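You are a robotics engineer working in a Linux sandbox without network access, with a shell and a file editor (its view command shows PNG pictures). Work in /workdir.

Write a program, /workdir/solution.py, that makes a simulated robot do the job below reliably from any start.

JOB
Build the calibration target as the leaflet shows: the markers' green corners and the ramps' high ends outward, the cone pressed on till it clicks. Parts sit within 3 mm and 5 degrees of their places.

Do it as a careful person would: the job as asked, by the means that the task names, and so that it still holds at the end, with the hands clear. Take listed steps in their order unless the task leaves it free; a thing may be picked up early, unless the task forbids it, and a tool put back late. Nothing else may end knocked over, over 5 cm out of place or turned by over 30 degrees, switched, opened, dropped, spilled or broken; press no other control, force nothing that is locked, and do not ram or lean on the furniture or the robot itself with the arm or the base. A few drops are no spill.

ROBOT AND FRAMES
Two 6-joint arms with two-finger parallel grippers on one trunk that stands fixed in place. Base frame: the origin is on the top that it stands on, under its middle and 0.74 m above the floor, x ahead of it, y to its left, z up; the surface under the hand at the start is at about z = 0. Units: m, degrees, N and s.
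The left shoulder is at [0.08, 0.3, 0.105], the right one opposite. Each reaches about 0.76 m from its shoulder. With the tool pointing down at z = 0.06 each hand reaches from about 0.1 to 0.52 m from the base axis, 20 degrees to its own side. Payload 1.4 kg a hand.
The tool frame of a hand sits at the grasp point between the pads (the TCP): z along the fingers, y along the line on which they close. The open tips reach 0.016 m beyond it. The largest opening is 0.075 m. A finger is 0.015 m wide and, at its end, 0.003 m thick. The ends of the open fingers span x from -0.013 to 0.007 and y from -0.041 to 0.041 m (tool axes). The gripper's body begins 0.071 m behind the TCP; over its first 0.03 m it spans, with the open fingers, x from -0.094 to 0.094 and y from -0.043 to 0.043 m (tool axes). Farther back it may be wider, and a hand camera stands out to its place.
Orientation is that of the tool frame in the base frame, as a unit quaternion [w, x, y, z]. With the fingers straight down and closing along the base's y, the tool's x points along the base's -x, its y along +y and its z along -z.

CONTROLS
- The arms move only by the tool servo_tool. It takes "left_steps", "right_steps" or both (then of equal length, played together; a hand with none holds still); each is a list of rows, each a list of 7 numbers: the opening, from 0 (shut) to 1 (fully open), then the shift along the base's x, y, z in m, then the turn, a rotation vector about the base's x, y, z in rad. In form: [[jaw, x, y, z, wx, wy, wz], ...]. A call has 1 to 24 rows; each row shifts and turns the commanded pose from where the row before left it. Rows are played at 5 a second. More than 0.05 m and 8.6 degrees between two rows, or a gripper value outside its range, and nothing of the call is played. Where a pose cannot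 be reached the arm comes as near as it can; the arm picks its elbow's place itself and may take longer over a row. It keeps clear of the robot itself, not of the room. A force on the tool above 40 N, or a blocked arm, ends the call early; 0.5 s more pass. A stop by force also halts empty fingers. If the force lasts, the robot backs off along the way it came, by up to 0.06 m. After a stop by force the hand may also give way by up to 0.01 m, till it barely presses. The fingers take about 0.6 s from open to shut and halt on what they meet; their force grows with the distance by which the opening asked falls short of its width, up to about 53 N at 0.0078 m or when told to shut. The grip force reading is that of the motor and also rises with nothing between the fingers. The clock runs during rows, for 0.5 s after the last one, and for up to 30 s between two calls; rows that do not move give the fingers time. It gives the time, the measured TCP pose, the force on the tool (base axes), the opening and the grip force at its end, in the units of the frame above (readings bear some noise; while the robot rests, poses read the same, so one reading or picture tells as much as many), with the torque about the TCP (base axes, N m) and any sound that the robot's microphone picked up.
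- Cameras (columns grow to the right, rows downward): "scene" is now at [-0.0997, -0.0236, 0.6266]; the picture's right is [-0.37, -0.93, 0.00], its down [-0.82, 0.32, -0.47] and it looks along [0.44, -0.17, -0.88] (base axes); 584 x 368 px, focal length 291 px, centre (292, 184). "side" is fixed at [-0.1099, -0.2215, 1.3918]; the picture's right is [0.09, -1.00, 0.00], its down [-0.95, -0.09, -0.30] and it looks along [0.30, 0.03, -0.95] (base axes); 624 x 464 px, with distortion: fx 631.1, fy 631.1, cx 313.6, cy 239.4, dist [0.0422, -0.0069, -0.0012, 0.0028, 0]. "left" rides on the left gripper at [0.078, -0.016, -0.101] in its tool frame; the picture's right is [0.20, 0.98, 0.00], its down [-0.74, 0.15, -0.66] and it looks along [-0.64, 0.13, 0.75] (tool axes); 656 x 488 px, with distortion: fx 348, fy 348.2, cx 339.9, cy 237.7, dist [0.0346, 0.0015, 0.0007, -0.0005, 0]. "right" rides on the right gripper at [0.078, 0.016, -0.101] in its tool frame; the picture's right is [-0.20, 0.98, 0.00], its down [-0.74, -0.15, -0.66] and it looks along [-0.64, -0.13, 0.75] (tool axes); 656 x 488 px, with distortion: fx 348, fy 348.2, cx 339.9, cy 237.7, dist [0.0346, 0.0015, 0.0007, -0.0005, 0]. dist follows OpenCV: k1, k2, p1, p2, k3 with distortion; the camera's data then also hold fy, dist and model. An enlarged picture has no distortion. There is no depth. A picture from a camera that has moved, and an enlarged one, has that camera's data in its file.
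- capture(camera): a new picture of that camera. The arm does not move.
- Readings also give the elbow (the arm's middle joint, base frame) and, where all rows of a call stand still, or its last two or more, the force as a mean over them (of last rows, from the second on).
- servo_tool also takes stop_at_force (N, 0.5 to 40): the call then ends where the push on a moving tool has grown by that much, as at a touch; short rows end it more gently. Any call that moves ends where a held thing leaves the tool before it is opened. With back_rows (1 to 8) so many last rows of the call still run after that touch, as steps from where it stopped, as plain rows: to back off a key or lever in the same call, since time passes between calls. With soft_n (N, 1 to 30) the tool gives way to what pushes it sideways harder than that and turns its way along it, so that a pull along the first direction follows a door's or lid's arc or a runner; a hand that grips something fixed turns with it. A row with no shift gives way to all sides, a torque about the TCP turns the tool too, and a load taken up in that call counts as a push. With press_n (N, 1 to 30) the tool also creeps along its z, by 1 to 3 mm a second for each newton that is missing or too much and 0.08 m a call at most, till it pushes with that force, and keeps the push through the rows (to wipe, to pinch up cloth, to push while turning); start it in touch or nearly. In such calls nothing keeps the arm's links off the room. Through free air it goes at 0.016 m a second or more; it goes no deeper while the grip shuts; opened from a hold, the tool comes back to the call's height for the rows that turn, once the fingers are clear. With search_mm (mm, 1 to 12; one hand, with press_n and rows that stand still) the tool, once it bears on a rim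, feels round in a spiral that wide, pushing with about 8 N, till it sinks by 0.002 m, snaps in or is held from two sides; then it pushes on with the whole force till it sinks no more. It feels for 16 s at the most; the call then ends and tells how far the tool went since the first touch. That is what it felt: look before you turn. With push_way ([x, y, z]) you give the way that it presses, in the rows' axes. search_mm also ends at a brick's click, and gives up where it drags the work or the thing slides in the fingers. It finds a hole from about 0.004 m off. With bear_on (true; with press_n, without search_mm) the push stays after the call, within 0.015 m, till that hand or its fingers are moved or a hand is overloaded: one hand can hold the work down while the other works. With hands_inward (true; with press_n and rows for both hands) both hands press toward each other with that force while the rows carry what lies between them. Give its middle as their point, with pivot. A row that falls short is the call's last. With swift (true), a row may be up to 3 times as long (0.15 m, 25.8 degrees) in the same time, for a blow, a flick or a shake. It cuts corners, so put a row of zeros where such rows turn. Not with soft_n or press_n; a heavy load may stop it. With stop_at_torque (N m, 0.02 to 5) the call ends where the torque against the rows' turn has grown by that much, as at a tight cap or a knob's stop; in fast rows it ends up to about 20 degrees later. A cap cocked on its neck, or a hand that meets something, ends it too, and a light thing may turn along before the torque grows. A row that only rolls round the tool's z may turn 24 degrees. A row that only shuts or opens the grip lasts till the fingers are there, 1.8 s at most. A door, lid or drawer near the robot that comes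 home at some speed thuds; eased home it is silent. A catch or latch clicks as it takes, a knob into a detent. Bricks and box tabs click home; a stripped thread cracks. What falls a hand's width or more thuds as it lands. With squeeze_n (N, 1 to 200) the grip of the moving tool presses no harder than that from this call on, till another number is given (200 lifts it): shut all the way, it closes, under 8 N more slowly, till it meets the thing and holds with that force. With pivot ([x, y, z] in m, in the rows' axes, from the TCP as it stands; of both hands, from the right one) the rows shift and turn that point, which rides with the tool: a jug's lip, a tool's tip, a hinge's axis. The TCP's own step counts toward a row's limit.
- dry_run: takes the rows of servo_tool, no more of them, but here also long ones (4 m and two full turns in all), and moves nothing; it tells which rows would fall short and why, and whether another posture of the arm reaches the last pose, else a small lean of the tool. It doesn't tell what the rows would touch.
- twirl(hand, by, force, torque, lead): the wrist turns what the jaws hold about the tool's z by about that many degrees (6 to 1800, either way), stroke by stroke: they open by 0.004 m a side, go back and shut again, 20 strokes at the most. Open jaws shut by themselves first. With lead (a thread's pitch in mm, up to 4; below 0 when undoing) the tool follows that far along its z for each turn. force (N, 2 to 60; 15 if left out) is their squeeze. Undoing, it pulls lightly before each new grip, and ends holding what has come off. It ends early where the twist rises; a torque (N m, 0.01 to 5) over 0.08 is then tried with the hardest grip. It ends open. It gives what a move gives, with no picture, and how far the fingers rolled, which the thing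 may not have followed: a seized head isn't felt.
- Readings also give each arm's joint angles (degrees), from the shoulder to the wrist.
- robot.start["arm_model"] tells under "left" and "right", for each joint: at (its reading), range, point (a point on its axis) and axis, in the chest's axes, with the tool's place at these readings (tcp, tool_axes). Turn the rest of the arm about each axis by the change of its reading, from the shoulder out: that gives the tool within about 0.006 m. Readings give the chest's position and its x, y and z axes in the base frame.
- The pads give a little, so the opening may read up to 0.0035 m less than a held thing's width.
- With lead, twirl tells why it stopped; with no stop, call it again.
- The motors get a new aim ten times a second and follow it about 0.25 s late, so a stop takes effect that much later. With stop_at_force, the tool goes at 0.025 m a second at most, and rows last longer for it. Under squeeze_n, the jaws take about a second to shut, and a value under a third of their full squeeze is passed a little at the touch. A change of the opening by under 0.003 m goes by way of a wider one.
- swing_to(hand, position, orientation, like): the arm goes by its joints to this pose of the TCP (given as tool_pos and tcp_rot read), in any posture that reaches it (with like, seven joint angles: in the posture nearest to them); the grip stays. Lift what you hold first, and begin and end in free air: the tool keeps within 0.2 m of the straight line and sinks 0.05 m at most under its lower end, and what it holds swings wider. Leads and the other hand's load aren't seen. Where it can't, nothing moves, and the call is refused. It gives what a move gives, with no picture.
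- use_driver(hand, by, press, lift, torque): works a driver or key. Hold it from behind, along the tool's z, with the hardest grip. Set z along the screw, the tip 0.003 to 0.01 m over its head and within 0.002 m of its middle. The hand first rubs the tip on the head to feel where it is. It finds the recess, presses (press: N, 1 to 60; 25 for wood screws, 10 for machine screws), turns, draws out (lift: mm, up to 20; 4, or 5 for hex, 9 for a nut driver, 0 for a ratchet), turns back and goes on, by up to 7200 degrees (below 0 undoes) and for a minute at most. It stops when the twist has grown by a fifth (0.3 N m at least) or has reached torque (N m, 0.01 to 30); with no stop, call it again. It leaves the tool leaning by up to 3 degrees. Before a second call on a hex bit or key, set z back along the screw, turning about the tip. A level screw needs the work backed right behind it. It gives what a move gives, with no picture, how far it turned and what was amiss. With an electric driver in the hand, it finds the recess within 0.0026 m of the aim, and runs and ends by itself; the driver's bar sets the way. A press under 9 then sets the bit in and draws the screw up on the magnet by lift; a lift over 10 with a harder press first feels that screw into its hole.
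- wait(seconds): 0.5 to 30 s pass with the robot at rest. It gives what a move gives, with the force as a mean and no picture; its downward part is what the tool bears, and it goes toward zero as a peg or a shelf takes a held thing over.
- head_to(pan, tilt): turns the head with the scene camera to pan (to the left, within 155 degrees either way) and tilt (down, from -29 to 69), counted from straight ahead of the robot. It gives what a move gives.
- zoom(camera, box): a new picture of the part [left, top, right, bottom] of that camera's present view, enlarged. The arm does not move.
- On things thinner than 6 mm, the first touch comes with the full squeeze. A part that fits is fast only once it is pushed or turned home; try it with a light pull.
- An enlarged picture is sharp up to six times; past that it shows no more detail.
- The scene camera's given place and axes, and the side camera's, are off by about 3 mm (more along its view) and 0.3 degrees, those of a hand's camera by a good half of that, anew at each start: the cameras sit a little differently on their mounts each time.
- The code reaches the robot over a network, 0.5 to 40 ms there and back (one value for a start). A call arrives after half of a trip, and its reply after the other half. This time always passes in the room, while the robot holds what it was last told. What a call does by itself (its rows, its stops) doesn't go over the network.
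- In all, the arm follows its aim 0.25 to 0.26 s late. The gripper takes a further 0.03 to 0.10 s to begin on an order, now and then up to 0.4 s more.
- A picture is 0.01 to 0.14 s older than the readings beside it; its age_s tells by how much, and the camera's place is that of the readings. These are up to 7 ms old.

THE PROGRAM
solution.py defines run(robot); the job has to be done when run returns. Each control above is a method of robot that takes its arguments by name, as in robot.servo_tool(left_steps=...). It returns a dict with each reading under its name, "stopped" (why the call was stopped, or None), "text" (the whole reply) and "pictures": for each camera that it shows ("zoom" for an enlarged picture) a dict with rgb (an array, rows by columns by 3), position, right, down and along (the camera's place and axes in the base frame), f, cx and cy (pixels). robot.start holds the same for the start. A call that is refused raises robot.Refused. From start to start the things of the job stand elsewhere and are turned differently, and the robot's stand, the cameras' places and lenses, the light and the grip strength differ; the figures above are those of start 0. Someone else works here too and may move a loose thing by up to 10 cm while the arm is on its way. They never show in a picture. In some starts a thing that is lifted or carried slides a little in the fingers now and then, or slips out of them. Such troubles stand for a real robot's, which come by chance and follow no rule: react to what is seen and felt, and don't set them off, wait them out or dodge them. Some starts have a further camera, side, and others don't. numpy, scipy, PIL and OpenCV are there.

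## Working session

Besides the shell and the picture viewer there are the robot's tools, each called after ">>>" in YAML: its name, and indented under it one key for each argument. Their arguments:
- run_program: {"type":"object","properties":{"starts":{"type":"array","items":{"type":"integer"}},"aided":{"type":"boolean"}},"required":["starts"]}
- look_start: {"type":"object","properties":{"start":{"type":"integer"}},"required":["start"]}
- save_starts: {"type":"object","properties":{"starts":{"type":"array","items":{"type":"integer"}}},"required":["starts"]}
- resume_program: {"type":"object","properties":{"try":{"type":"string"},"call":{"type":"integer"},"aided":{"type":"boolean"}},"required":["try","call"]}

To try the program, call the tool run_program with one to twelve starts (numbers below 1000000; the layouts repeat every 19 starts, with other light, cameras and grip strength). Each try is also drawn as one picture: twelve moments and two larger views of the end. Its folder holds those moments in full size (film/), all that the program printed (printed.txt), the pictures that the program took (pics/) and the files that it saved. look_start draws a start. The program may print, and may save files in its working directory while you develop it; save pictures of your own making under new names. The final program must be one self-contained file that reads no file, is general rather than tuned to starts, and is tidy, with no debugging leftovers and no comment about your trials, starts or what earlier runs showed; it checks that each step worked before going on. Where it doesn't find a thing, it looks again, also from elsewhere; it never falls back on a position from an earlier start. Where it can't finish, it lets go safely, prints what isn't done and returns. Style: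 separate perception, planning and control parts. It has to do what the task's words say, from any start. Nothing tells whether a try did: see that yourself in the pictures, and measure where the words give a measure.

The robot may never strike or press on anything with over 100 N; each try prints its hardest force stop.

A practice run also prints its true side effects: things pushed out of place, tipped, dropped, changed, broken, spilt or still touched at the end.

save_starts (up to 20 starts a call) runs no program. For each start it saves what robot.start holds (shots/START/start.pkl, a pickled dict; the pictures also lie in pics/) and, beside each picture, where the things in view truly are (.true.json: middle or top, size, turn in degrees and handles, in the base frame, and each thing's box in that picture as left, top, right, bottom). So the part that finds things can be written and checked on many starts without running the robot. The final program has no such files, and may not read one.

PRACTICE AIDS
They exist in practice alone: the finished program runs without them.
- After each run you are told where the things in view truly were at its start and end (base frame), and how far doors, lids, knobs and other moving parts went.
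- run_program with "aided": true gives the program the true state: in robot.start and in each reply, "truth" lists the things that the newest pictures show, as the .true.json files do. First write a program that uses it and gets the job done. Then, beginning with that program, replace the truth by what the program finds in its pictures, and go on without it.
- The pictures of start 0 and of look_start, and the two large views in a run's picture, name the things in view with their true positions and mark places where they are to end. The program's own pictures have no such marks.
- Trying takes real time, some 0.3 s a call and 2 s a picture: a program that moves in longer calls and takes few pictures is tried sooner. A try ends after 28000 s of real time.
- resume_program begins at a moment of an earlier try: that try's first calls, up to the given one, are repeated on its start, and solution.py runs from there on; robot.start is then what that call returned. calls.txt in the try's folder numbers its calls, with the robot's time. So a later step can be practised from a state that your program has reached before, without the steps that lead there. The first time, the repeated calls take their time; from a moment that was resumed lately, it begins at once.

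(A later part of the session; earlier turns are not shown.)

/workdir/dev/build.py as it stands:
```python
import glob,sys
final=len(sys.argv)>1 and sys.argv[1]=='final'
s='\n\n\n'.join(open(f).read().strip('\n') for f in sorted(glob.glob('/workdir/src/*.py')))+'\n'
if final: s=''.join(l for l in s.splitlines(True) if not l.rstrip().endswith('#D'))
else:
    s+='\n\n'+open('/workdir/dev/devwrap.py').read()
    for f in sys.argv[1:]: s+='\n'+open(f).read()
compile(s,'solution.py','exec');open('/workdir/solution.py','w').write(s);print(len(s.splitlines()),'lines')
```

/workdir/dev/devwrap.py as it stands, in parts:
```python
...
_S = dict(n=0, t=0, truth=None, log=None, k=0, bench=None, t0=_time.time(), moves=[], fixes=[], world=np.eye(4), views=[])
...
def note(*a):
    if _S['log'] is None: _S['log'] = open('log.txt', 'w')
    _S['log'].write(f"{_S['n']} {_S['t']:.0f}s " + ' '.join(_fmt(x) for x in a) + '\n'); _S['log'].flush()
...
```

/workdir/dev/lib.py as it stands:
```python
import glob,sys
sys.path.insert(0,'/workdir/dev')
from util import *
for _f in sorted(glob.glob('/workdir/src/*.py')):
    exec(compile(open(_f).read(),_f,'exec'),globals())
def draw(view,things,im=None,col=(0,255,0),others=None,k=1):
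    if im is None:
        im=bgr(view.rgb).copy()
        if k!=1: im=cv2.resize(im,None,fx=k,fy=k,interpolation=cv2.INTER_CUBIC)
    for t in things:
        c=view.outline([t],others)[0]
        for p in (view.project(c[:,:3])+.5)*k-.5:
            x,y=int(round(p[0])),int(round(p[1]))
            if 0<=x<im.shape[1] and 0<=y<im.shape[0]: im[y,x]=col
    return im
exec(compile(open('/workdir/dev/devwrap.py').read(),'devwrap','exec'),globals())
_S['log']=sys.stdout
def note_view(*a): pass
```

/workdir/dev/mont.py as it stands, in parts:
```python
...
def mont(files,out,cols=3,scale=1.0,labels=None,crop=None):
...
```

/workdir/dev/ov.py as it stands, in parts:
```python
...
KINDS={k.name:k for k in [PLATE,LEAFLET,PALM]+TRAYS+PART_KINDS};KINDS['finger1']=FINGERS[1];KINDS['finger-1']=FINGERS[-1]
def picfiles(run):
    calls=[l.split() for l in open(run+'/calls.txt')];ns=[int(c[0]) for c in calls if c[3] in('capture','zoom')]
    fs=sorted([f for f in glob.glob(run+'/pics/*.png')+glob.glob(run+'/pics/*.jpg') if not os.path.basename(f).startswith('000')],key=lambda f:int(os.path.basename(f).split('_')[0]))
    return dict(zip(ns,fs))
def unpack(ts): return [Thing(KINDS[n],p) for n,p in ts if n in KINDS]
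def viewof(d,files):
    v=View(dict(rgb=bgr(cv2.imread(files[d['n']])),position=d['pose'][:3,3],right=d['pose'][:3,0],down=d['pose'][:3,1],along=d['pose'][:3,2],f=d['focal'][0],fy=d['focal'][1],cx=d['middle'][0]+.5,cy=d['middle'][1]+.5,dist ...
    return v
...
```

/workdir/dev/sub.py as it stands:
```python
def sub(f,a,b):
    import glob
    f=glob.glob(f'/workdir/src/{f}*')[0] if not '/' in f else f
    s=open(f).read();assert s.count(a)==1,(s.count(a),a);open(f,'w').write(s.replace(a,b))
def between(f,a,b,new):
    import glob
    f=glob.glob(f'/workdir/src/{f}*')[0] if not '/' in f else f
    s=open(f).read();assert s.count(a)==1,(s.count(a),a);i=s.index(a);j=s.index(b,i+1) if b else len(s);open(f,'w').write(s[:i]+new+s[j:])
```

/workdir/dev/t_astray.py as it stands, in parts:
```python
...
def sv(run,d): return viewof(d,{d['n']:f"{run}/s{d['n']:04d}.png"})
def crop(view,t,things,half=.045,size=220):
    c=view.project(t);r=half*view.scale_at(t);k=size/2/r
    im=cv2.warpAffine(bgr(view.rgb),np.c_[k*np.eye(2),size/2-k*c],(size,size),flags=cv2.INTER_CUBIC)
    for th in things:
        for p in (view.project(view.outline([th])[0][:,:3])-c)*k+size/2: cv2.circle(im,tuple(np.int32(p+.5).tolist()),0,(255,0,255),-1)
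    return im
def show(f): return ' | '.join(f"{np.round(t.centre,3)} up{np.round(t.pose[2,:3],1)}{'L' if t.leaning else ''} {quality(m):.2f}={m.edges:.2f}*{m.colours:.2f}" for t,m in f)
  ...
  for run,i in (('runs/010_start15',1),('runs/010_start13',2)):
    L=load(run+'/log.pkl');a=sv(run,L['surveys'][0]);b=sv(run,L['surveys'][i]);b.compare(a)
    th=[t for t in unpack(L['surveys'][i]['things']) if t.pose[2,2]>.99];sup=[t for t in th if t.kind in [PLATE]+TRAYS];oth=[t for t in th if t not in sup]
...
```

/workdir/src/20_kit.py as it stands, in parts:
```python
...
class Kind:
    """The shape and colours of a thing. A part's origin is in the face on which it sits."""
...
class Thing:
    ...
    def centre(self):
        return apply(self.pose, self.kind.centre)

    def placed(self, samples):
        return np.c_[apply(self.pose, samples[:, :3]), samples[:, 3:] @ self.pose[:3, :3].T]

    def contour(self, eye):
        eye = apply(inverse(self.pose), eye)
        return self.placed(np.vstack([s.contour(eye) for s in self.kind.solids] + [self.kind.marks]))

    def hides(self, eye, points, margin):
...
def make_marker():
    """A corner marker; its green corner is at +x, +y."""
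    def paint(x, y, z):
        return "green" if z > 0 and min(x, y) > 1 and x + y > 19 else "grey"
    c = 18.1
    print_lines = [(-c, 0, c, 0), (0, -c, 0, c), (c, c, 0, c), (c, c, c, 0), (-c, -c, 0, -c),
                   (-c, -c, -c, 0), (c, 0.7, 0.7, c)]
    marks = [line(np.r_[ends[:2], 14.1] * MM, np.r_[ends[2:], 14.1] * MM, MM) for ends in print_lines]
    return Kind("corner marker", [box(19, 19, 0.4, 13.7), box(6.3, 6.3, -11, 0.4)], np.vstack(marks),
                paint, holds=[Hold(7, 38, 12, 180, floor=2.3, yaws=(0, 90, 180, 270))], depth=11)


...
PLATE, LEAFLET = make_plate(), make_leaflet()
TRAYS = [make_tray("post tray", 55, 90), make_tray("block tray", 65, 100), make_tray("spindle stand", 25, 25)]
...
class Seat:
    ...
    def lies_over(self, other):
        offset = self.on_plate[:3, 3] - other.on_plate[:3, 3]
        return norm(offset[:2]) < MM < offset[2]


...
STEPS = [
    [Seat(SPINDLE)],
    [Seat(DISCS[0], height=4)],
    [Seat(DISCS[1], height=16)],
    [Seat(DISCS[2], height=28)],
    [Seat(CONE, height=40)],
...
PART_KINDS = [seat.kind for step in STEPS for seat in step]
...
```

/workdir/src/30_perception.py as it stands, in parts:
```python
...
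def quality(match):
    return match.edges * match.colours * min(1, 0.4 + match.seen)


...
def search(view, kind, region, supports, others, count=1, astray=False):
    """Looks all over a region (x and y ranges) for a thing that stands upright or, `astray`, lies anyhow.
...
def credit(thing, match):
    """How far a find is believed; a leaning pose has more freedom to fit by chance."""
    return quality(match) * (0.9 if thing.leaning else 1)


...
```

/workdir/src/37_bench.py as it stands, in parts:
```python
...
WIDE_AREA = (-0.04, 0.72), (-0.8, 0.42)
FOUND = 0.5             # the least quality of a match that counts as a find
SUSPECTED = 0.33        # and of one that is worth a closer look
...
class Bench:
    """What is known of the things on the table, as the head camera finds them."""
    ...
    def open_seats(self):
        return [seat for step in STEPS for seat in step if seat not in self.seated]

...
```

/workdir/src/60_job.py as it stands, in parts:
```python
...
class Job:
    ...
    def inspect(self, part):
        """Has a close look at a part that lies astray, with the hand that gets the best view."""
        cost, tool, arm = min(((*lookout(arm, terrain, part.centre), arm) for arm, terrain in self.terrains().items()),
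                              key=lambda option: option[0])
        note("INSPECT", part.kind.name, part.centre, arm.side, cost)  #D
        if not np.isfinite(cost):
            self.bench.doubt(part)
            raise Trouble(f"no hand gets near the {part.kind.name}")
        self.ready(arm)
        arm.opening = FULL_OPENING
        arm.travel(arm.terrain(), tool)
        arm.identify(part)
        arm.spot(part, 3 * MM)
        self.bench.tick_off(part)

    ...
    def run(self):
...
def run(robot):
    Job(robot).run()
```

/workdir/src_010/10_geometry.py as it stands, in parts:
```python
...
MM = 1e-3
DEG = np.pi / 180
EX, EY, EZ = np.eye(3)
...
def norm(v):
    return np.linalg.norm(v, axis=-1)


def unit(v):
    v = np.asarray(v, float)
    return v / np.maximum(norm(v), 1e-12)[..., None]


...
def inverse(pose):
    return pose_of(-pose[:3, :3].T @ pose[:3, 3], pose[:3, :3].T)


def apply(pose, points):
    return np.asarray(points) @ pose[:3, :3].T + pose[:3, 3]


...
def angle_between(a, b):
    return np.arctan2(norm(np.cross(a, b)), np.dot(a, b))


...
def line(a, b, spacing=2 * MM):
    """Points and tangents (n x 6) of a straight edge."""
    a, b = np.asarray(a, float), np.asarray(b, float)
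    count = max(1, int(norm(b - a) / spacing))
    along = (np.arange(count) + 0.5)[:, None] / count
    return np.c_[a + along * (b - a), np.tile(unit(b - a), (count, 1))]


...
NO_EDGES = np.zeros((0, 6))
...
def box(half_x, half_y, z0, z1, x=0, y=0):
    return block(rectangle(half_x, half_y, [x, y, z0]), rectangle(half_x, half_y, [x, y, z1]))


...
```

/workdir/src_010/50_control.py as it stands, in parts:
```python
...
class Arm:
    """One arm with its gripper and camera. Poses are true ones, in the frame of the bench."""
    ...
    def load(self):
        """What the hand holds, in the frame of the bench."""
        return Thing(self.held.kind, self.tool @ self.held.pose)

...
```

```bash
cd /workdir && cat > dev/h_drop.py <<'E'
# ---- practice harness: lets go of parts on their way, to exercise the recovery
_H = dict(done=set(), p=0.5, skipped=[])
_travel0 = Arm.travel
def _travel(self, terrain, goal):
    seat = self.bench.open_seats()[0] if self.held else None
    if seat and seat not in _H['done']:
        _H['done'].add(seat)
        if _H['rng'].random() < (_H['p'] * 0.5 if norm(seat.on_plate[:2, 3]) < 0.001 else _H['p']): _H['drop'] = self; note('DROP', seat.name)
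    _travel0(self, terrain, goal)
Arm.travel = _travel
class _Dropper:
    def __init__(s, r): s.r = r
    def __getattr__(s, n): return getattr(s.r, n)
    def servo_tool(s, **k):
        arm = _H.pop('drop', None)
        if not arm: return s.r.servo_tool(**k)
        key, rows = next(iter(k.items())); i = int(_H['rng'].integers(0, max(1, len(rows) - 3)))
        s.r.servo_tool(**{key: rows[:i] + [[min(1, (arm.width + 0.012) / 0.075), *r[1:]] for r in rows[i:i + 3]]})
        return {**s.r.servo_tool(**{key: [[0] * 7] * 4}), 'stopped': 'practice drop'}
def _run(robot):
    _H['rng'] = np.random.default_rng(int(_time.time() * 1e3) % 100000 + _os.getpid())
    job = Job(_Dropper(robot)); _print = print
    globals()['print'] = lambda *a: None
    for _ in range(4):
        job.run()
        seats = job.bench.open_seats()
        if not seats: break
        note('GAVEUP', seats[0].name); _H['skipped'].append(seats[0].name)
        lost = [s for s in seats if s is seats[0] or s.lies_over(seats[0])]
        for s in lost:
            PART_KINDS.remove(s.kind)
            for step in STEPS:
                if s in step: step.remove(s)
        for p in [p for p in job.bench.parts if p.astray or (p.kind in [s.kind for s in lost] and p.kind not in PART_KINDS)]:
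            job.bench.parts.remove(p); job.bench.junk = getattr(job.bench, 'junk', []) + [Thing(Kind('junk', p.kind.solids), p.pose)]
    globals()['print'] = _print
    print('skipped', _H['skipped'])
_things0 = Bench.things
Bench.things = lambda self, *out: _things0(self, *out) + getattr(self, 'junk', [])
E
python3 - <<'E'
import sys;sys.path.insert(0,'/workdir/dev')
from sub import *
sub('37','FOUND = 0.5             #','FOUND = 0.45            #')
E
python3 dev/build.py dev/h_drop.py
```

```text
2113 lines
```

>>> run_program:
  starts: [1,6,12,17]
  aided: true

```text
start 1: the program ran to its end; ended at 2815 s after 1640 calls; force stops 0; side effects: none; picture: runs/011_start1/film.png
truly, at the start (base frame, m): medium ball post middle [0.282, 0.143, 0.044], turned -90.0 degrees; short ball post middle [0.222, 0.027, 0.034], turned -90.0 degrees; short ball post middle [0.222, 0.143, 0.034], turned -90.0 degrees; tall ball post middle [0.282, 0.027, 0.054], turned -90.0 degrees; medium ball post middle [0.222, 0.085, 0.044], turned -90.0 degrees; tall ball post middle [0.282, 0.085, 0.054], turned -90.0 degrees; corner marker middle [0.226, -0.425, 0.02], turned -90.0 degrees; corner marker middle [0.226, -0.495, 0.02], turned 0.0 degrees; corner marker middle [0.298, -0.425, 0.02], turned 0.0 degrees; corner marker middle [0.298, -0.565, 0.02], turned 180.0 degrees; ramp block middle [0.226, -0.565, 0.029], turned -90.0 degrees; ramp block middle [0.298, -0.495, 0.029], turned 0.0 degrees; steel spindle middle [0.365, 0.015, 0.038], turned -90.0 degrees; large step disc middle [0.402, -0.494, 0.006], turned -90.0 degrees; medium step disc middle [0.425, 0.109, 0.006], turned -115.0 degrees; small step disc middle [0.389, -0.338, 0.006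], turned -53.0 degrees
truly, at the end (base frame, m): medium ball post middle [0.227, -0.142, 0.052], turned -135.0 degrees; short ball post middle [0.227, -0.2, 0.042], turned -116.0 degrees; short ball post middle [0.227, -0.258, 0.042], turned 25.0 degrees; tall ball post middle [0.343, -0.258, 0.062], turned -11.0 degrees; medium ball post middle [0.343, -0.2, 0.052], turned 73.0 degrees; tall ball post middle [0.343, -0.142, 0.062], turned -120.0 degrees; corner marker middle [0.23, -0.3, 0.039], turned -7.0 degrees; corner marker middle [0.343, -0.084, 0.028], turned -179.0 degrees; corner marker middle [0.298, -0.425, 0.02], turned 0.0 degrees; corner marker middle [0.227, -0.084, 0.028], turned -90.0 degrees; ramp block middle [0.285, -0.084, 0.037], turned -90.0 degrees; ramp block middle [0.298, -0.495, 0.029], turned 0.0 degrees; steel spindle middle [0.285, -0.2, 0.046], turned -106.0 degrees; large step disc middle [0.285, -0.2, 0.036], turned -32.0 degrees; medium step disc middle [0.285, -0.201, 0.048], turned -118.0 degrees; small step disc middle [0.285, -0.2, 0.06], turned -6.0 degrees
skipped ['corner marker at row 1, column -2', 'corner marker at row -1, column -2', 'ramp block at row 0, column -2']

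start 6: the program ran to its end; ended at 3838 s after 1930 calls; force stops 0; side effects: none; picture: runs/011_start6/film.png
truly, at the start (base frame, m): medium ball post middle [0.282, 0.143, 0.044], turned -90.0 degrees; short ball post middle [0.222, 0.027, 0.034], turned -90.0 degrees; short ball post middle [0.222, 0.143, 0.034], turned -90.0 degrees; tall ball post middle [0.282, 0.027, 0.054], turned -90.0 degrees; medium ball post middle [0.222, 0.085, 0.044], turned -90.0 degrees; tall ball post middle [0.282, 0.085, 0.054], turned -90.0 degrees; corner marker middle [0.226, -0.425, 0.02], turned -90.0 degrees; corner marker middle [0.226, -0.495, 0.02], turned 0.0 degrees; corner marker middle [0.298, -0.425, 0.02], turned 0.0 degrees; corner marker middle [0.298, -0.565, 0.02], turned 180.0 degrees; ramp block middle [0.226, -0.565, 0.029], turned -90.0 degrees; ramp block middle [0.298, -0.495, 0.029], turned 0.0 degrees; steel spindle middle [0.365, 0.015, 0.038], turned -90.0 degrees; large step disc middle [0.497, -0.423, 0.006], turned -113.0 degrees; medium step disc middle [0.374, 0.098, 0.006], turned -63.0 degrees; small step disc middle [0.437, -0.343, 0.006], turned -111.0 degrees
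truly, at the end (base frame, m): medium ball post middle [0.227, -0.142, 0.052], turned -178.0 degrees; short ball post middle [0.124, -0.198, 0.014], turned -101.0 degrees; short ball post middle [0.279, -0.019, 0.014], turned 83.0 degrees; tall ball post middle [0.343, -0.258, 0.062], turned -165.0 degrees; medium ball post middle [0.343, -0.2, 0.052], turned 179.0 degrees; tall ball post middle [0.343, -0.142, 0.062], turned -39.0 degrees; corner marker middle [0.227, -0.425, 0.02], turned -90.0 degrees; corner marker middle [0.376, -0.395, 0.013], turned 71.0 degrees; corner marker middle [0.297, -0.425, 0.02], turned 0.0 degrees; corner marker middle [0.227, -0.084, 0.028], turned -90.0 degrees; ramp block middle [0.348, -0.486, 0.009], turned 75.0 degrees; ramp block middle [0.298, -0.495, 0.029], turned 0.0 degrees; steel spindle middle [0.285, -0.2, 0.046], turned 138.0 degrees; large step disc middle [0.285, -0.2, 0.036], turned -67.0 degrees; medium step disc middle [0.285, -0.2, 0.048], turned 11.0 degrees; small step disc middle [0.285, -0.2, 0.06], turned -155.0 degrees
skipped ['yellow ball post at row -1, column -1', 'yellow ball post at row -1, column 0', 'corner marker at row 1, column 2', 'ramp block at row 0, column 2']

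start 12: the program ran to its end; ended at 4257 s after 2511 calls; force stops 0; side effects: none; picture: runs/011_start12/film.png
truly, at the start (base frame, m): medium ball post middle [0.282, 0.143, 0.044], turned -90.0 degrees; short ball post middle [0.222, 0.027, 0.034], turned -90.0 degrees; short ball post middle [0.222, 0.143, 0.034], turned -90.0 degrees; tall ball post middle [0.282, 0.027, 0.054], turned -90.0 degrees; medium ball post middle [0.222, 0.085, 0.044], turned -90.0 degrees; tall ball post middle [0.282, 0.085, 0.054], turned -90.0 degrees; corner marker middle [0.226, -0.425, 0.02], turned -90.0 degrees; corner marker middle [0.226, -0.495, 0.02], turned 0.0 degrees; corner marker middle [0.298, -0.425, 0.02], turned 0.0 degrees; corner marker middle [0.298, -0.565, 0.02], turned 180.0 degrees; ramp block middle [0.226, -0.565, 0.029], turned -90.0 degrees; ramp block middle [0.298, -0.495, 0.029], turned 0.0 degrees; steel spindle middle [0.365, 0.015, 0.038], turned -90.0 degrees; large step disc middle [0.397, -0.548, 0.006], turned -55.0 degrees; medium step disc middle [0.462, 0.086, 0.006], turned -81.0 degrees; small step disc middle [0.392, -0.433, 0.006], turned -114.0 degrees
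truly, at the end (base frame, m): medium ball post middle [0.227, -0.142, 0.052], turned -116.0 degrees; short ball post middle [0.227, -0.2, 0.042], turned -48.0 degrees; short ball post middle [0.227, -0.258, 0.042], turned 30.0 degrees; tall ball post middle [0.343, -0.142, 0.062], turned -67.0 degrees; medium ball post middle [0.336, -0.22, 0.04], turned 140.0 degrees; tall ball post middle [0.343, -0.258, 0.062], turned -150.0 degrees; corner marker middle [0.253, -0.128, 0.04], turned 91.0 degrees; corner marker middle [0.392, -0.422, 0.013], turned 73.0 degrees; corner marker middle [0.343, -0.316, 0.028], turned 90.0 degrees; corner marker middle [0.227, -0.316, 0.028], turned 0.0 degrees; ramp block middle [0.159, -0.48, 0.014], turned -137.0 degrees; ramp block middle [0.285, -0.316, 0.037], turned 89.0 degrees; steel spindle middle [0.285, -0.2, 0.046], turned -120.0 degrees; large step disc middle [0.285, -0.2, 0.036], turned -133.0 degrees; medium step disc middle [0.285, -0.2, 0.048], turned -112.0 degrees; small step disc middle [0.285, -0.2, 0.06], turned -55.0 degrees
skipped ['blue ball post at row 1, column 0', 'corner marker at row 1, column 2', 'corner marker at row -1, column 2', 'ramp block at row 0, column 2']

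start 17: the program ran to its end; ended at 1984 s after 984 calls; force stops 0; side effects: none; picture: runs/011_start17/film.png
truly, at the start (base frame, m): medium ball post middle [0.282, 0.143, 0.044], turned -90.0 degrees; short ball post middle [0.222, 0.027, 0.034], turned -90.0 degrees; short ball post middle [0.222, 0.143, 0.034], turned -90.0 degrees; tall ball post middle [0.282, 0.027, 0.054], turned -90.0 degrees; medium ball post middle [0.222, 0.085, 0.044], turned -90.0 degrees; tall ball post middle [0.282, 0.085, 0.054], turned -90.0 degrees; corner marker middle [0.226, -0.425, 0.02], turned -90.0 degrees; corner marker middle [0.226, -0.495, 0.02], turned 0.0 degrees; corner marker middle [0.298, -0.425, 0.02], turned 0.0 degrees; corner marker middle [0.298, -0.565, 0.02], turned 180.0 degrees; ramp block middle [0.226, -0.565, 0.029], turned -90.0 degrees; ramp block middle [0.298, -0.495, 0.029], turned 0.0 degrees; steel spindle middle [0.365, 0.015, 0.038], turned -90.0 degrees; large step disc middle [0.378, -0.535, 0.006], turned -82.0 degrees; medium step disc middle [0.354, 0.093, 0.006], turned -86.0 degrees; small step disc middle [0.405, -0.43, 0.006], turned -96.0 degrees
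truly, at the end (base frame, m): medium ball post middle [0.227, -0.142, 0.052], turned -120.0 degrees; short ball post middle [0.227, -0.2, 0.042], turned -49.0 degrees; short ball post middle [0.227, -0.258, 0.042], turned 29.0 degrees; tall ball post middle [0.343, -0.258, 0.062], turned -150.0 degrees; medium ball post middle [0.343, -0.2, 0.052], turned -43.0 degrees; tall ball post middle [0.343, -0.142, 0.062], turned -87.0 degrees; corner marker middle [0.394, -0.478, 0.019], turned -90.0 degrees; corner marker middle [0.343, -0.084, 0.028], turned -180.0 degrees; corner marker middle [0.343, -0.316, 0.028], turned 90.0 degrees; corner marker middle [0.227, -0.316, 0.028], turned 0.0 degrees; ramp block middle [0.285, -0.084, 0.037], turned -90.0 degrees; ramp block middle [0.285, -0.316, 0.037], turned 90.0 degrees; steel spindle middle [0.285, -0.2, 0.046], turned -93.0 degrees; large step disc middle [0.285, -0.199, 0.036], turned -8.0 degrees; medium step disc middle [0.285, -0.2, 0.048], turned 18.0 degrees; small step disc middle [0.285, -0.2, 0.06], turned -7.0 degrees
skipped ['corner marker at row -1, column 2']
```

```bash
cd /workdir && cat > dev/drops.py <<'E'
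import sys,glob,re,itertools
for run in sorted(glob.glob(f'/workdir/runs/{sys.argv[1]}*')):
    print('==',run.split('/')[-1]);cur=None;seat=None
    def flush(res):
        global cur
        if cur: print(' ',cur[0],'|',' '.join(f"{k}x{n}" if n>1 else k for k,n in ((k,len(list(g))) for k,g in itertools.groupby(cur[1:])))[:int(sys.argv[2]) if len(sys.argv)>2 else 260],'=>',res)
        cur=None
    for l in open(run+'/log.txt'):
        w=l.split()
        if len(w)<3: continue
        if w[2]=='DROP': flush('OK');cur=[w[0]+' '+' '.join(w[3:5])]
        elif w[2]=='PLAN':
            s=re.search(r'PLAN (.*) (left|right) cost (\S+)',l)
            if s[1]!=seat: flush('OK')
            seat=s[1]
            if cur: cur.append(f"P{s[2][0]}{float(s[3]):.0f}")
        elif w[2]=='GAVEUP':
            cur=cur or [w[0]+' (no drop) '+' '.join(w[3:5])];flush('FAIL '+w[0])
        elif w[2]=='SETBACK':
            cur=cur or [w[0]+' (no drop) '+str(seat)]
            for k,v in (('practice',''),('no grasp','nograsp'),('not where','gone'),('is in sight','unseen'),('get round','round'),('missed','missed'),('not seen in','inhand?'),('aside','aside'),('does not go','nogo'),('free path','nopath'),('slipped','slipped'),('left the tool','left'),('gets near','far'),('reach','reach'),('',l[-40:].strip())):
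                if k in l:
                    if v: cur.append(v+(f"@{w[0]}" if v not in('nograsp','unseen','far') else ''))
                    break
        elif w[2]=='END': flush('OK');print(' ',l.strip())
E
python3 dev/drops.py 011
```

```text
== 011_start1
  87 medium step | Pr3 => OK
  166 small step | Pr3 => OK
  250 red ball | Pr9 => OK
  334 yellow ball | Pr3 gone@402 Pr30 Pr17 => OK
  499 blue ball | Pl7 => OK
  604 yellow ball | Pr8 Pr9 inhand?@644 gone@681 => OK
  750 (no drop) yellow ball post at row -1, column -1 | gone@750 Pr11 Pr28 round@783 Pr20 Pr32 => OK
  862 (no drop) yellow ball post at row -1, column 0 | gone@862 Pl22 Pl10 => OK
  1000 corner marker | Pr5 => OK
  1063 corner marker | Pr14 Pr4 => OK
  1160 ramp block | Pr40 Pr28 Pr26x3 Pr2 => OK
  1402 corner marker | Pr18 Pr28 nograsp Pr30 nograspx2 Pr17 Pr38 nograsp Pr14 nograsp Pr45 Pr27 missed@1532 nopath@1534 nopath@1535 nopath@1536 nopath@1537 nopath@1538 nopath@1539 nopath@1540 nopath@1541 nopath@1542 => FAIL 1544
  1545 (no drop) corner marker at row 1, column -2 | nopath@1545 nopath@1546 nopath@1547 nopath@1548 nopath@1549 nopath@1550 nopath@1551 nopath@1552 nopath@1553 nopath@1554 nopath@1555 nopath@1556 nopath@1557 nopath@1558 nopath@1559 nopath@1560 nopath@1561 nopath@1562 nopath@1563 nopath@1564 nopath@1565 nopath@1 => FAIL 1576
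  1577 (no drop) corner marker at row 1, column -2 | nopath@1577 nopath@1578 nopath@1579 nopath@1580 nopath@1581 nopath@1582 nopath@1583 nopath@1584 nopath@1585 nopath@1586 nopath@1587 nopath@1588 nopath@1589 nopath@1590 nopath@1591 nopath@1592 nopath@1593 nopath@1594 nopath@1595 nopath@1596 nopath@1597 nopath@1 => FAIL 1608
  1609 (no drop) corner marker at row 1, column -2 | nopath@1609 nopath@1610 nopath@1611 nopath@1612 nopath@1613 nopath@1614 nopath@1615 nopath@1616 nopath@1617 nopath@1618 nopath@1619 nopath@1620 nopath@1621 nopath@1622 nopath@1623 nopath@1624 nopath@1625 nopath@1626 nopath@1627 nopath@1628 nopath@1629 nopath@1 => OK
  1640 2815s END real 4351 cpu 1330
== 011_start12
  60 large step | Pr1 gone@84 Pr1 => OK
  322 blue ball | nograspx14 => FAIL 581
  602 red ball | Pr7 => OK
  667 yellow ball | Pr46 Pr11 nopath@736 => OK
  783 blue ball | Pr1 => OK
  845 corner marker | Pr38 Pr23 Pr26 Pr31 inhand?@886 inhand?@904 inhand?@923 aside@941 Pr36 inhand?@969 inhand?@988 inhand?@1007 aside@1025 Pr38 gone@1044 Pr38 Pr33x2 Pr38 gone@1073 Pr15 Pr26 Pr31 Pr28 Pr38 gone@1105 Pr29 => FAIL 1128
  1150 corner marker | nograspx14 => FAIL 1409
  1492 corner marker | Pr14 Pr2 => OK
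  1604 ramp block | Pr9 unseenx25 => FAIL 2511
  2511 4257s END real 7114 cpu 1881
== 011_start17
  228 blue ball | Pr2 => OK
  285 red ball | Pr23 Pr10 => OK
  393 yellow ball | Pr28 Pr11 nopath@456 => OK
  544 corner marker | Pr43 Pr31 Pr33 Pr51 Pr44 missed@587 nograsp Pr47 Pr16 Pr18 Pr33 nograsp Pr50 gone@659 Pr47 Pr48 nograsp Pr50 gone@706 Pr50 Pr18 gone@771 => FAIL 790
  810 ramp block | Pr20 Pr2 => OK
  984 1983s END real 3074 cpu 1024
== 011_start6
  36 spindle at | gone@65 gone@81 Pl5 Pl42 Pl10 => OK
  212 medium step | Pr3 => OK
  276 small step | Pr1 => OK
  391 yellow ball | Pl24 reach@417 Pl24 reach@440 Pl24 reach@463 Pl24 reach@486 Pl24 reach@509 Pl24 reach@532 Pl24 reach@555 Pl24 reach@578 Pl24 reach@601 Pl24 reach@624 Pl24 reach@647 Pl24 reach@670 Pl24 reach@693 Pl24 reach@716 => FAIL 720
  768 red ball | Pr14 Pr18 => OK
  835 yellow ball | nograspx14 => FAIL 1094
  1116 blue ball | Pr7 Pr5 gone@1220 Pl10 => OK
  1281 corner marker | nograsp Pr16 Pr25 Pr29 Pr25 gone@1336 Pr13 round@1365 Pr30 Pr31 inhand?@1397 inhand?@1416 inhand?@1435 aside@1454 Pr26 Pr37 inhand?@1488 inhand?@1507 inhand?@1526 aside@1545 Pr37 => FAIL 1581
  1600 (no drop) corner marker at row 1, column 2 | nograsp => OK
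  1626 (no drop) corner marker at row -1, column 2 | gone@1626 Pr37 gone@1646 Pr2 => OK
  1698 ramp block | nograspx14 => FAIL 1930
  1930 3838s END real 6224 cpu 2037
```

```bash
cd /workdir && rm -f view/* && cat > dev/idm.py <<'E'
# python3 dev/idm.py out cols run:n ...   crops of the first identify view at/after call n, with the fit
import sys;sys.path.insert(0,'/workdir/dev')
from t_astray import *
ims=[];labs=[];Ls={}
for a in sys.argv[3:]:
    r,n=a.split(':');run='runs/'+r.replace('_','_start');L=Ls.get(run) or Ls.setdefault(run,load(run+'/log.pkl'))
    d=next(d for d in L['surveys'] if d['n']>=int(n) and os.path.exists(f"{run}/v{d['n']:04d}_identify.jpg"))
    line_=[l for l in open(run+'/log.txt') if l.startswith(f"{d['n']} ") and ' identify ' in l][0]
    c=np.array([float(x) for x in re.search(r'\[\[\[([^\]]*)\]',line_)[1].split()])
    t=min([t for t in unpack(d['things']) if t.kind in PART_KINDS],key=lambda t:norm(t.centre-c));v=sv(run,d)
    ims.append(crop(v,t.centre,[t],float(os.environ.get('H',.06)),300));labs.append(f"{r}:{d['n']}")
    print(r,line_.strip()[:190])
mont(ims,sys.argv[1],int(sys.argv[2]),1,labs)
E
python3 dev/idm.py view/a.png 4 011_1:1402 011_12:322 011_12:845 011_12:1150 011_12:1604 011_17:544 011_6:391 011_6:835 011_6:1281 011_6:1698 011_6:36 011_1:750
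```

```text
011_1 1420 2221s identify [[[0.2334 -0.3037 0.038] [-0. -0. -1.00] False 0.3055] [[0.2173 -0.3013 0.054] [-0.91 0.2476 0.3442] True 0.5721]]
011_12 342 446s identify [[[0.3375 -0.221 0.0398] [-1.00 0. -0.0698] False 0.5461] [[0.3375 -0.221 0.0398] [-1.00 0. -0.0698] False 0.5462]]
011_12 863 1277s identify [[[0.4061 -0.488 0.0123] [-0. -0. -1.00] False 0.569] [[0.4061 -0.488 0.0123] [0. 0. -1.00] False 0.569]]
011_12 1170 2226s identify [[[0.2531 -0.1301 0.0402] [-0.5276 -0.1692 0.83] True 0.6798] [[0.2531 -0.131 0.0394] [-0.526 -0.1655 0.83] True 0.687]]
011_12 1634 3130s identify [[[0.2836 -0.0872 0.0424] [0.1678 -0.0547 0.98] True 0.4457] [[0.2865 -0.0853 0.036] [0. -0. 1.00] False 0.83]]
011_17 564 846s identify [[[0.2779 -0.2508 0.0524] [-0.84 0.0308 -0.5425] True 0.6248] [[0.2837 -0.2591 0.0514] [-0.84 0.5434 0.025] True 0.6147]]
011_6 411 595s identify [[[0.1262 -0.2019 0.0141] [-0.99 0. -0.1132] False 0.6746] [[0.1262 -0.2019 0.0141] [-0.99 -0. -0.1132] False 0.6778]]
011_6 855 1439s identify [[[0.2812 -0.0257 0.0141] [-0.99 0. -0.1132] False 0.73] [[0.2812 -0.0257 0.0141] [-0.99 -0. -0.1132] False 0.73]]
011_6 1299 2133s identify [[[0.2309 -0.4307 0.0303] [-0. -0. -1.00] False 0.4093] [[0.2356 -0.4223 0.0299] [0.3059 -0.95 -0.0176] True 0.6288]]
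011_6 1717 3301s identify [[[0.351 -0.4887 0.0091] [0.5 -0. -0.87] False 0.6534] [[0.351 -0.4887 0.0091] [0.5 0. -0.87] False 0.6494]]
011_6 64 120s identify [[[0.3962 0.1948 0.0111] [-0.2555 0.96 -0.0966] True 0.3305] [[0.4001 0.1973 0.0098] [-0.99 0. -0.1219] False 0.3675]]
011_1 766 1075s identify [[[0.2718 -0.1198 0.0271] [-0.4414 0.2485 0.86] True 0.83] [[0.2713 -0.1186 0.0288] [0.0891 -0.5677 0.82] True 0.82]]
```

View /workdir/view/a.png

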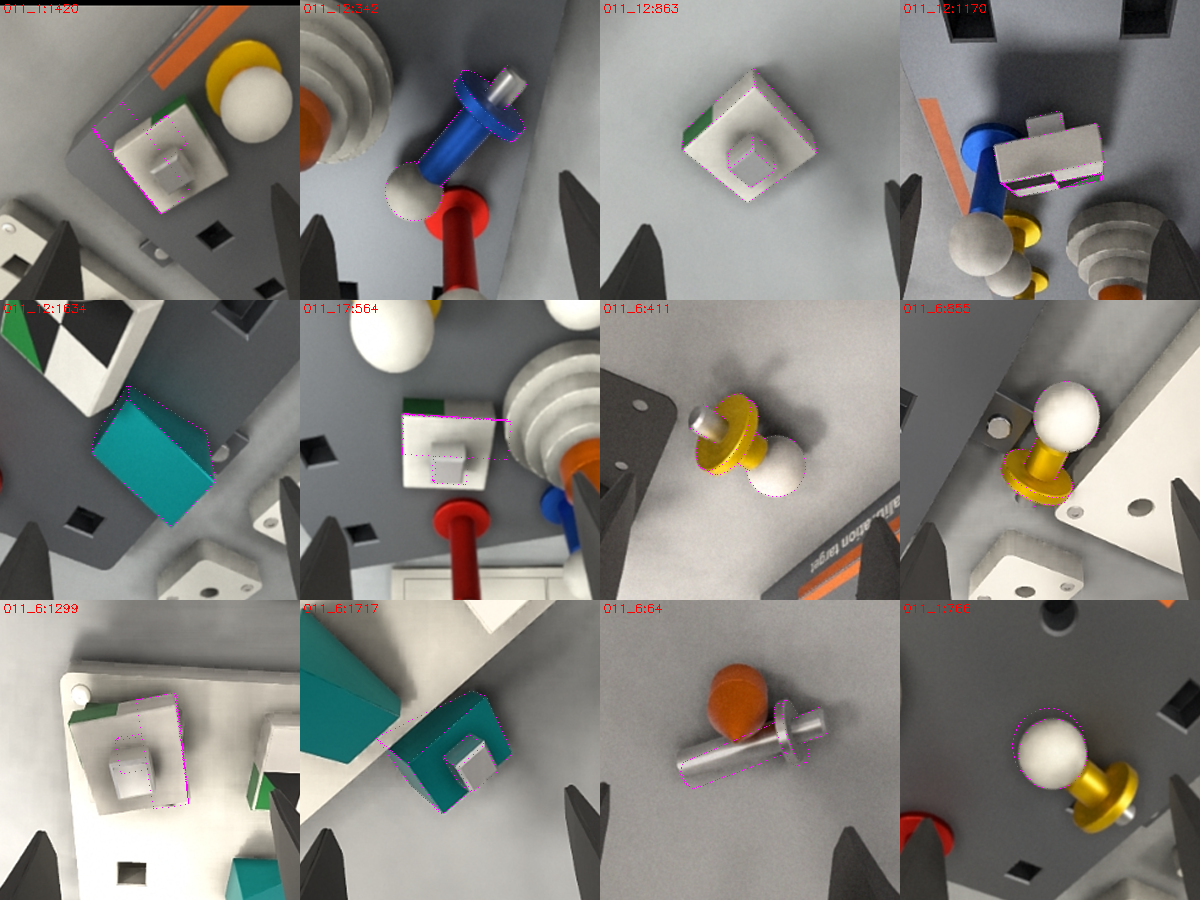

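```bash
cd /workdir && rm -f view/* && awk '$1>=862 && $1<=887' runs/011_start12/log.txt | grep -v "move\|see block\|see base" | cut -c1-200; python3 dev/ov.py runs/011_start12 view/a.png 3 0.6 $(awk '$1>=866 && $1<=886 && ($4=="capture"||$4=="zoom"){print $1}' runs/011_start12/calls.txt | tail -6 | tr '\n' ' ')
```

```text
863 1277s identify [[[0.4061 -0.488 0.0123] [-0. -0. -1.00] False 0.569] [[0.4061 -0.488 0.0123] [0. 0. -1.00] False 0.569]]
864 1277s   see corner marker 1 step [0.17 0.80 -0.87 -0.05 0.06 -0.10] sd0 4.50 sd [0.28 0.24 0.55 0.22 0.23 0.42] e0.70 c0.83 s1.00
864 1277s costs [[inf] [inf] [inf] [inf]]
864 1277s PLAN corner marker at row 1, column 2 right cost 37.92 from [0.4063 -0.4868 0.0137] tilt 30 q [-9.85 26.53 107.69 43.04 118.08 -101.73] real 1928
864 1277s path height 0.0638 detour 0
866 1308s identify [[[0.4067 -0.4864 0.0123] [-0. 0. -1.00] False 0.339] [[0.4125 -0.4864 0.0145] [-0.98 -0.0422 0.1987] True 0.70]]
867 1308s   see corner marker 1 step [0.67 -0.61 0.08 -0.33 -0.25 0.08] sd0 5.40 sd [0.27 0.13 1.26 0.54 0.30 0.37] e0.64 c1.00 s1.00
867 1308s costs [[inf] [inf] [inf] [inf]]
867 1308s PLAN corner marker at row 1, column 2 right cost 22.69 from [0.4118 -0.4869 0.0142] tilt 85 q [-25.16 34.91 79.58 60.41 88.28 -25.50] real 1972
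867 1308s path height 0.0853 detour 0
869 1334s identify [[[0.4041 -0.4864 0.0121] [-0.98 0.0126 0.2117] True 0.421] [[0.3989 -0.4864 0.0186] [0.0145 -0.93 -0.3723] True 0.6703]]
870 1334s   see corner marker 1 step [1.42 0.17 0.12 0.01 -0.44 0.22] sd0 5.60 sd [0.57 0.10 1.36 0.41 0.24 0.31] e0.67 c1.00 s1.00
870 1334s costs [[inf] [inf] [inf] [inf]]
870 1334s PLAN corner marker at row 1, column 2 right cost 26.49 from [0.4014 -0.4863 0.0193] tilt -85 q [-32.66 15.58 109.89 33.38 73.74 -30.55] real 2012
870 1334s path height 0.0764 detour 0
872 1359s identify [[[0.397 -0.4864 0.0189] [0.047 -0.95 -0.2955] True 0.1584] [[0.4051 -0.4862 0.0141] [-0.6673 -0.0425 -0.74] True 0.633]]
873 1359s   see corner marker 1 step [0.77 0.38 -0.31 0.19 -0.13 0.09] sd0 5.50 sd [1.12 0.15 0.99 0.46 0.28 0.50] e0.64 c1.00 s1.00
873 1359s costs [[inf] [inf] [inf] [inf]]
873 1359s PLAN corner marker at row 1, column 2 right cost 30.97 from [0.4067 -0.4858 0.0149] tilt -65 q [-31.76 21.10 102.95 39.56 73.93 -32.25] real 2049
873 1359s path height 0.0699 detour 0
875 1383s identify [[[0.4061 -0.4858 0.0136] [-0.6659 -0.0692 -0.74] True 0.2737] [[0.4015 -0.4867 0.0164] [-0.73 -0.074 -0.68] True 0.5787]]
876 1383s   see corner marker 1 step [0.91 -0.35 -0.02 -0.04 -0.26 -0.24] sd0 5.50 sd [0.98 0.16 1.04 0.48 0.26 0.46] e0.58 c1.00 s1.00
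878 1397s   see corner marker 1 step [0.49 0.75 -0.19 1.04 -3.18 1.25] sd0 3.10 sd [0.97 0.27 0.92 0.87 0.26 0.82] e0.41 c1.00 s1.00
879 1398s grasp error [1.16 -0.33 2.39 0.06 -0.51 0.20]
880 1399s grasp error [0.01 0.97 -1.73 0.07 0.18 0.00]
881 1400s grasp error [-0.38 0.79 -0.54 0.03 0.34 -0.16]
882 1401s closed 0.0369 56.70 [-0.45 0.81 -0.83 0.02 0.33 -0.16]
882 1401s   TRUTH corner marker mine-true [-5.30 -0.2 3.30] tilt 180 136.20 yaw 94.00 -171.40 [0.407 -0.485 0.013]
884 1402s   see corner marker 1 step [-2.54 0.64 -0.28 -0.23 -6.40 0.70] sd0 2.90 sd [0.45 0.17 0.74 0.55 0.11 0.36] e0.22 c1.00 s0.94
885 1402s   see corner marker 1 step [-2.56 0.89 -0.21 0.55 -6.45 1.30] sd0 8.70 sd [0.43 0.13 0.70 0.54 0.13 0.33] e0.25 c1.00 s0.94
886 1402s   see corner marker 1 step [-10.17 0.47 12.51 0.45 -6.50 1.65] sd0 23.10 sd [0.74 0.23 1.21 1.03 0.19 0.64] e0.34 c1.00 s0.85
886 1402s SETBACK the corner marker is not seen in the fingers
887 1404s path height 0.0709 detour 0
```

View /workdir/view/a.png

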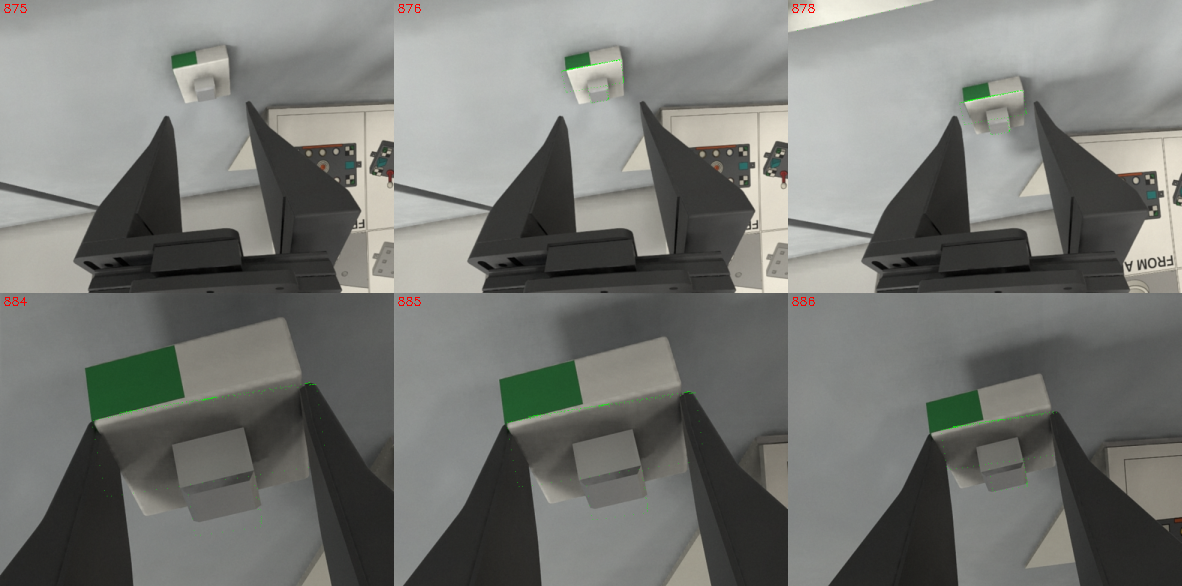

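```bash
cd /workdir && cat > /tmp/e.py <<'E'
import sys;sys.path.insert(0,'/workdir/dev')
from sub import *
sub('20','''        eye = apply(inverse(self.pose), eye)
        return self.placed(np.vstack([s.contour(eye) for s in self.kind.solids] + [self.kind.marks]))
''','''        """The edges as seen from a point; seen edge-on, the marks on its top run together."""
        eye = apply(inverse(self.pose), eye)
        marks = self.kind.marks if unit(eye - self.kind.top * EZ)[2] > 0.25 else NO_EDGES
        return self.placed(np.vstack([s.contour(eye) for s in self.kind.solids] + [marks]))
''')
sub('20','"green" if z > 0 and','"green" if z > 2 and')
sub('20','''    return Kind("corner marker", [box(19, 19, 0.4, 13.7), box(6.3, 6.3, -11, 0.4)], np.vstack(marks),
''','''    tile = box(19, 19, 0.4, 13.7)
    tile.edges = np.vstack([tile.edges] + [line(19 * MM * e + MM * EZ, 19 * MM * e + 13 * MM * EZ) for e in (EX, EY)])
    return Kind("corner marker", [tile, box(6.3, 6.3, -11, 0.4)], np.vstack(marks),
''')
E
python3 /tmp/e.py; cat > dev/t_id.py <<'E'
# offline test of identify on the logged hand views: python3 t_id.py RUN [kind substring] 
import sys,time;sys.path.insert(0,'/workdir/dev')
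from t_astray import *
NAME={'red':'tall','blue':'medium ball','yellow':'short','spindle':'spindle','corner':'marker','ramp':'ramp','large':'large','medium':'medium step','small':'small','cone':'xx'}
def cases(prefix,per=2):
    for run in sorted(glob.glob(f'/workdir/runs/{prefix}*')):
        L=load(run+'/log.pkl');F=picfiles(run);seen=Counter()
        for s in L['surveys']:
            if not os.path.exists(f"{run}/v{s['n']:04d}_identify.jpg"): continue
            ds=[d for d in L['views'] if d['n']==s['n']+1 and KINDS[d['things'][0][0]] in PART_KINDS]
            if not ds: continue
            d=ds[0];t=unpack(d['things'])[0];c=apply(L['world'],t.centre)
            tr=[x for x in s['truth'] if NAME[t.kind.name.split()[0]] in x['name'] and norm(x['centre']-c)<.035]
            if not tr: continue
            key=tuple(tr[0]['centre']);seen[key]+=1
            if seen[key]<=per: yield run,L,d,viewof(d,F),t,tr[0]
def err(L,t,x):
    return norm(apply(L['world'],t.centre)-x['centre'])/MM,abs(angle_between(t.pose[:3,2],EZ)/DEG-(x.get('tilt') or 0))
if __name__=='__main__':
  ims=[];labs=[];n=ok=0;t0=time.time();qs=[]
  for run,L,d,v,t,x in cases(sys.argv[1],int(os.environ.get('PER',2))):
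    if len(sys.argv)>2 and not re.search(sys.argv[2],t.kind.name): continue
    oth=unpack(d['others']);sup=[o for o in oth if o.kind in [PLATE]+TRAYS];oth=[o for o in oth if o not in sup]
    f=search(v,t.kind,[(m-.03,m+.03) for m in t.centre[:2]],sup,oth,astray=True)
    n+=1
    if not f: print(run[-8:],d['n'],'nothing');continue
    e=err(L,f[0][0],x);good=e[0]<4.5 and e[1]<8;ok+=good
    if good: qs.append(quality(f[0][1]))
    if not good or quality(f[0][1])<.45:
        best=max([g for g in lib._S['found'] if err(L,g[0],x)[0]<4.5 and err(L,g[0],x)[1]<8],key=lambda g:credit(*g),default=None)
        print(run[-8:],d['n'],t.kind.name,np.round(e),'tilt',x.get('tilt'),show(f[:1]),'TRUE',best and show([best]),flush=True)
        ims.append(crop(v,t.centre,[f[0][0]],.05,240));labs.append(run[-2:]+':'+str(d['n']))
  print(ok,'of',n,round(time.time()-t0),'s',np.round(np.percentile(qs,[0,10,50]),2))
  if ims: mont(ims,f"/workdir/view/{os.environ.get('O','a')}.png",5,1,labs)
E
rm -f view/*; export OMP_NUM_THREADS=1 OPENBLAS_NUM_THREADS=1; (O=a timeout 560 python3 dev/t_id.py 011 marker > /tmp/a.txt 2>&1 &  O=b timeout 560 python3 dev/t_id.py 011 'post|ramp|disc|spindle' > /tmp/b.txt 2>&1; wait); cat /tmp/a.txt /tmp/b.txt
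```

```text
1_start1 1120 corner marker [5. 2.] tilt 0 [ 0.422 -0.449  0.009] up[-0.  0.  1.]L 0.80=0.80*1.00 TRUE [ 0.421 -0.448  0.012] up[-0.  0.  1.] 0.60=0.60*1.00
_start12 1171 corner marker [ 6. 15.] tilt 34 [ 0.253 -0.124  0.038] up[-0.7 -0.1  0.6]L 0.69=0.69*1.00 TRUE [ 0.254 -0.13   0.039] up[-0.5 -0.1  0.8]L 0.67=0.67*1.00
1_start6 1300 corner marker [ 24. 180.] tilt 0 [ 0.23  -0.423  0.044] up[-0.  0. -1.]L 0.68=0.68*1.00 TRUE None
1_start6 1303 corner marker [ 25. 177.] tilt 0 [ 0.23  -0.422  0.044] up[-0. -0. -1.]L 0.61=0.61*1.00 TRUE None
1_start6 1381 corner marker [27. 70.] tilt 0 [ 0.228 -0.407  0.038] up[-0.9  0.3  0.3]L 0.56=0.56*1.00 TRUE None
1_start6 1384 corner marker [ 23. 128.] tilt 0 [ 0.232 -0.421  0.042] up[ 0.2 -0.8 -0.6]L 0.56=0.56*1.00 TRUE [ 0.228 -0.423  0.019] up[0. 0. 1.] 0.24=0.26*0.91
32 of 38 525 s [0.46 0.54 0.66]
1_start1 355 yellow ball post [15. 61.] tilt 91 [ 0.268 -0.085  0.028] up[-0.1 -0.5  0.9]L 0.86=0.90*1.00 TRUE [ 0.279 -0.087  0.039] up[ 0.8 -0.6  0. ]L 0.65=0.65*1.00
1_start1 358 yellow ball post [12. 49.] tilt 91 [ 0.272 -0.085  0.029] up[0.3 0.6 0.7]L 0.84=0.84*1.00 TRUE [ 0.278 -0.088  0.04 ] up[ 0.8 -0.6  0. ]L 0.66=0.66*1.00
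1_start1 628 nothing
1_start1 699 yellow ball post [16. 67.] tilt 97 [ 0.272 -0.12   0.029] up[-0.1 -0.5  0.9]L 0.83=0.83*1.00 TRUE [ 0.27  -0.108  0.04 ] up[-1.   0.  -0.1] 0.68=0.68*1.00
1_start1 702 yellow ball post [17. 76.] tilt 96 [ 0.231 -0.252  0.028] up[-0.2  0.3  0.9]L 0.81=0.89*1.00 TRUE [ 0.23  -0.265  0.04 ] up[-1.  -0.  -0.1] 0.65=0.65*1.00
1_start1 705 yellow ball post [15. 61.] tilt 96 [ 0.233 -0.256  0.028] up[0.3 0.5 0.8]L 0.88=0.91*1.00 TRUE [ 0.23  -0.266  0.04 ] up[-1.   0.  -0.1] 0.69=0.69*1.00
1_start1 767 yellow ball post [15. 62.] tilt 97 [ 0.272 -0.118  0.029] up[ 0.1 -0.6  0.8]L 0.84=0.94*1.00 TRUE [ 0.269 -0.108  0.04 ] up[-1.  -0.  -0.1] 0.69=0.69*1.00
1_start1 1223 ramp block [5. 1.] tilt 90 [ 0.453 -0.299  0.011] up[ 0.1 -1.  -0. ]L 0.79=0.79*1.00 TRUE [ 0.454 -0.299  0.012] up[ 0.2 -1.   0. ]L 0.72=0.72*1.00
_start12 81 large step disc [  1. 180.] tilt 180 [ 0.458 -0.313  0.006] up[-0. -0.  1.] 0.79=0.79*1.00 TRUE [ 0.459 -0.313  0.004] up[ 0. -0. -1.]L 0.83=0.83*1.00
_start12 102 large step disc [  2. 180.] tilt 180 [ 0.463 -0.257  0.006] up[ 0. -0.  1.] 0.83=0.83*1.00 TRUE [ 0.463 -0.257  0.005] up[-0.  0. -1.]L 0.82=0.82*1.00
_start12 105 large step disc [  0. 180.] tilt 180 [ 0.465 -0.255  0.006] up[0. 0. 1.] 0.81=0.81*1.00 TRUE [ 0.465 -0.256  0.005] up[ 0. -0. -1.]L 0.83=0.83*1.00
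_start12 688 yellow ball post [21. 64.] tilt 97 [ 0.247 -0.235  0.029] up[ 0.1 -0.5  0.8]L 0.69=0.69*1.00 TRUE [ 0.24  -0.219  0.04 ] up[-1.   0.  -0.1] 0.58=0.58*1.00
_start17 414 yellow ball post [17. 67.] tilt 97 [ 0.254 -0.157  0.028] up[-0.1 -0.5  0.9]L 0.86=0.89*1.00 TRUE [ 0.25  -0.145  0.04 ] up[-1.  -0.  -0.1] 0.69=0.69*1.00
_start17 417 yellow ball post [15. 69.] tilt 97 [ 0.25  -0.154  0.028] up[-0.1 -0.5  0.9]L 0.83=0.84*1.00 TRUE [ 0.249 -0.144  0.04 ] up[-1.  -0.  -0.1] 0.71=0.71*1.00
_start17 832 ramp block [ 4. 18.] tilt 60 [ 0.253 -0.578  0.032] up[0.  1.  0.2]L 0.73=0.73*1.00 TRUE [ 0.257 -0.578  0.036] up[0.  0.9 0.5]L 0.73=0.73*1.00
1_start6 65 spindle [9. 0.] tilt 97 [0.399 0.196 0.01 ] up[-1.  -0.  -0.1] 0.37=0.37*1.00 TRUE [0.401 0.191 0.01 ] up[-1.   0.  -0.1] 0.17=0.17*1.00
1_start6 81 spindle [8. 0.] tilt 97 [0.406 0.198 0.01 ] up[-1.  -0.  -0.1] 0.37=0.37*1.00 TRUE [0.404 0.193 0.011] up[-0.5 -0.9 -0.2]L 0.11=0.12*0.96
1_start6 142 spindle [7. 0.] tilt 97 [0.268 0.241 0.01 ] up[-1.  -0.  -0.1] 0.51=0.51*1.00 TRUE None
1_start6 297 small step disc [  1. 180.] tilt 180 [ 0.351 -0.229  0.032] up[-0. -0.  1.] 0.92=0.92*1.00 TRUE [ 0.35  -0.229  0.032] up[-0.  0. -1.]L 0.91=0.91*1.00
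```

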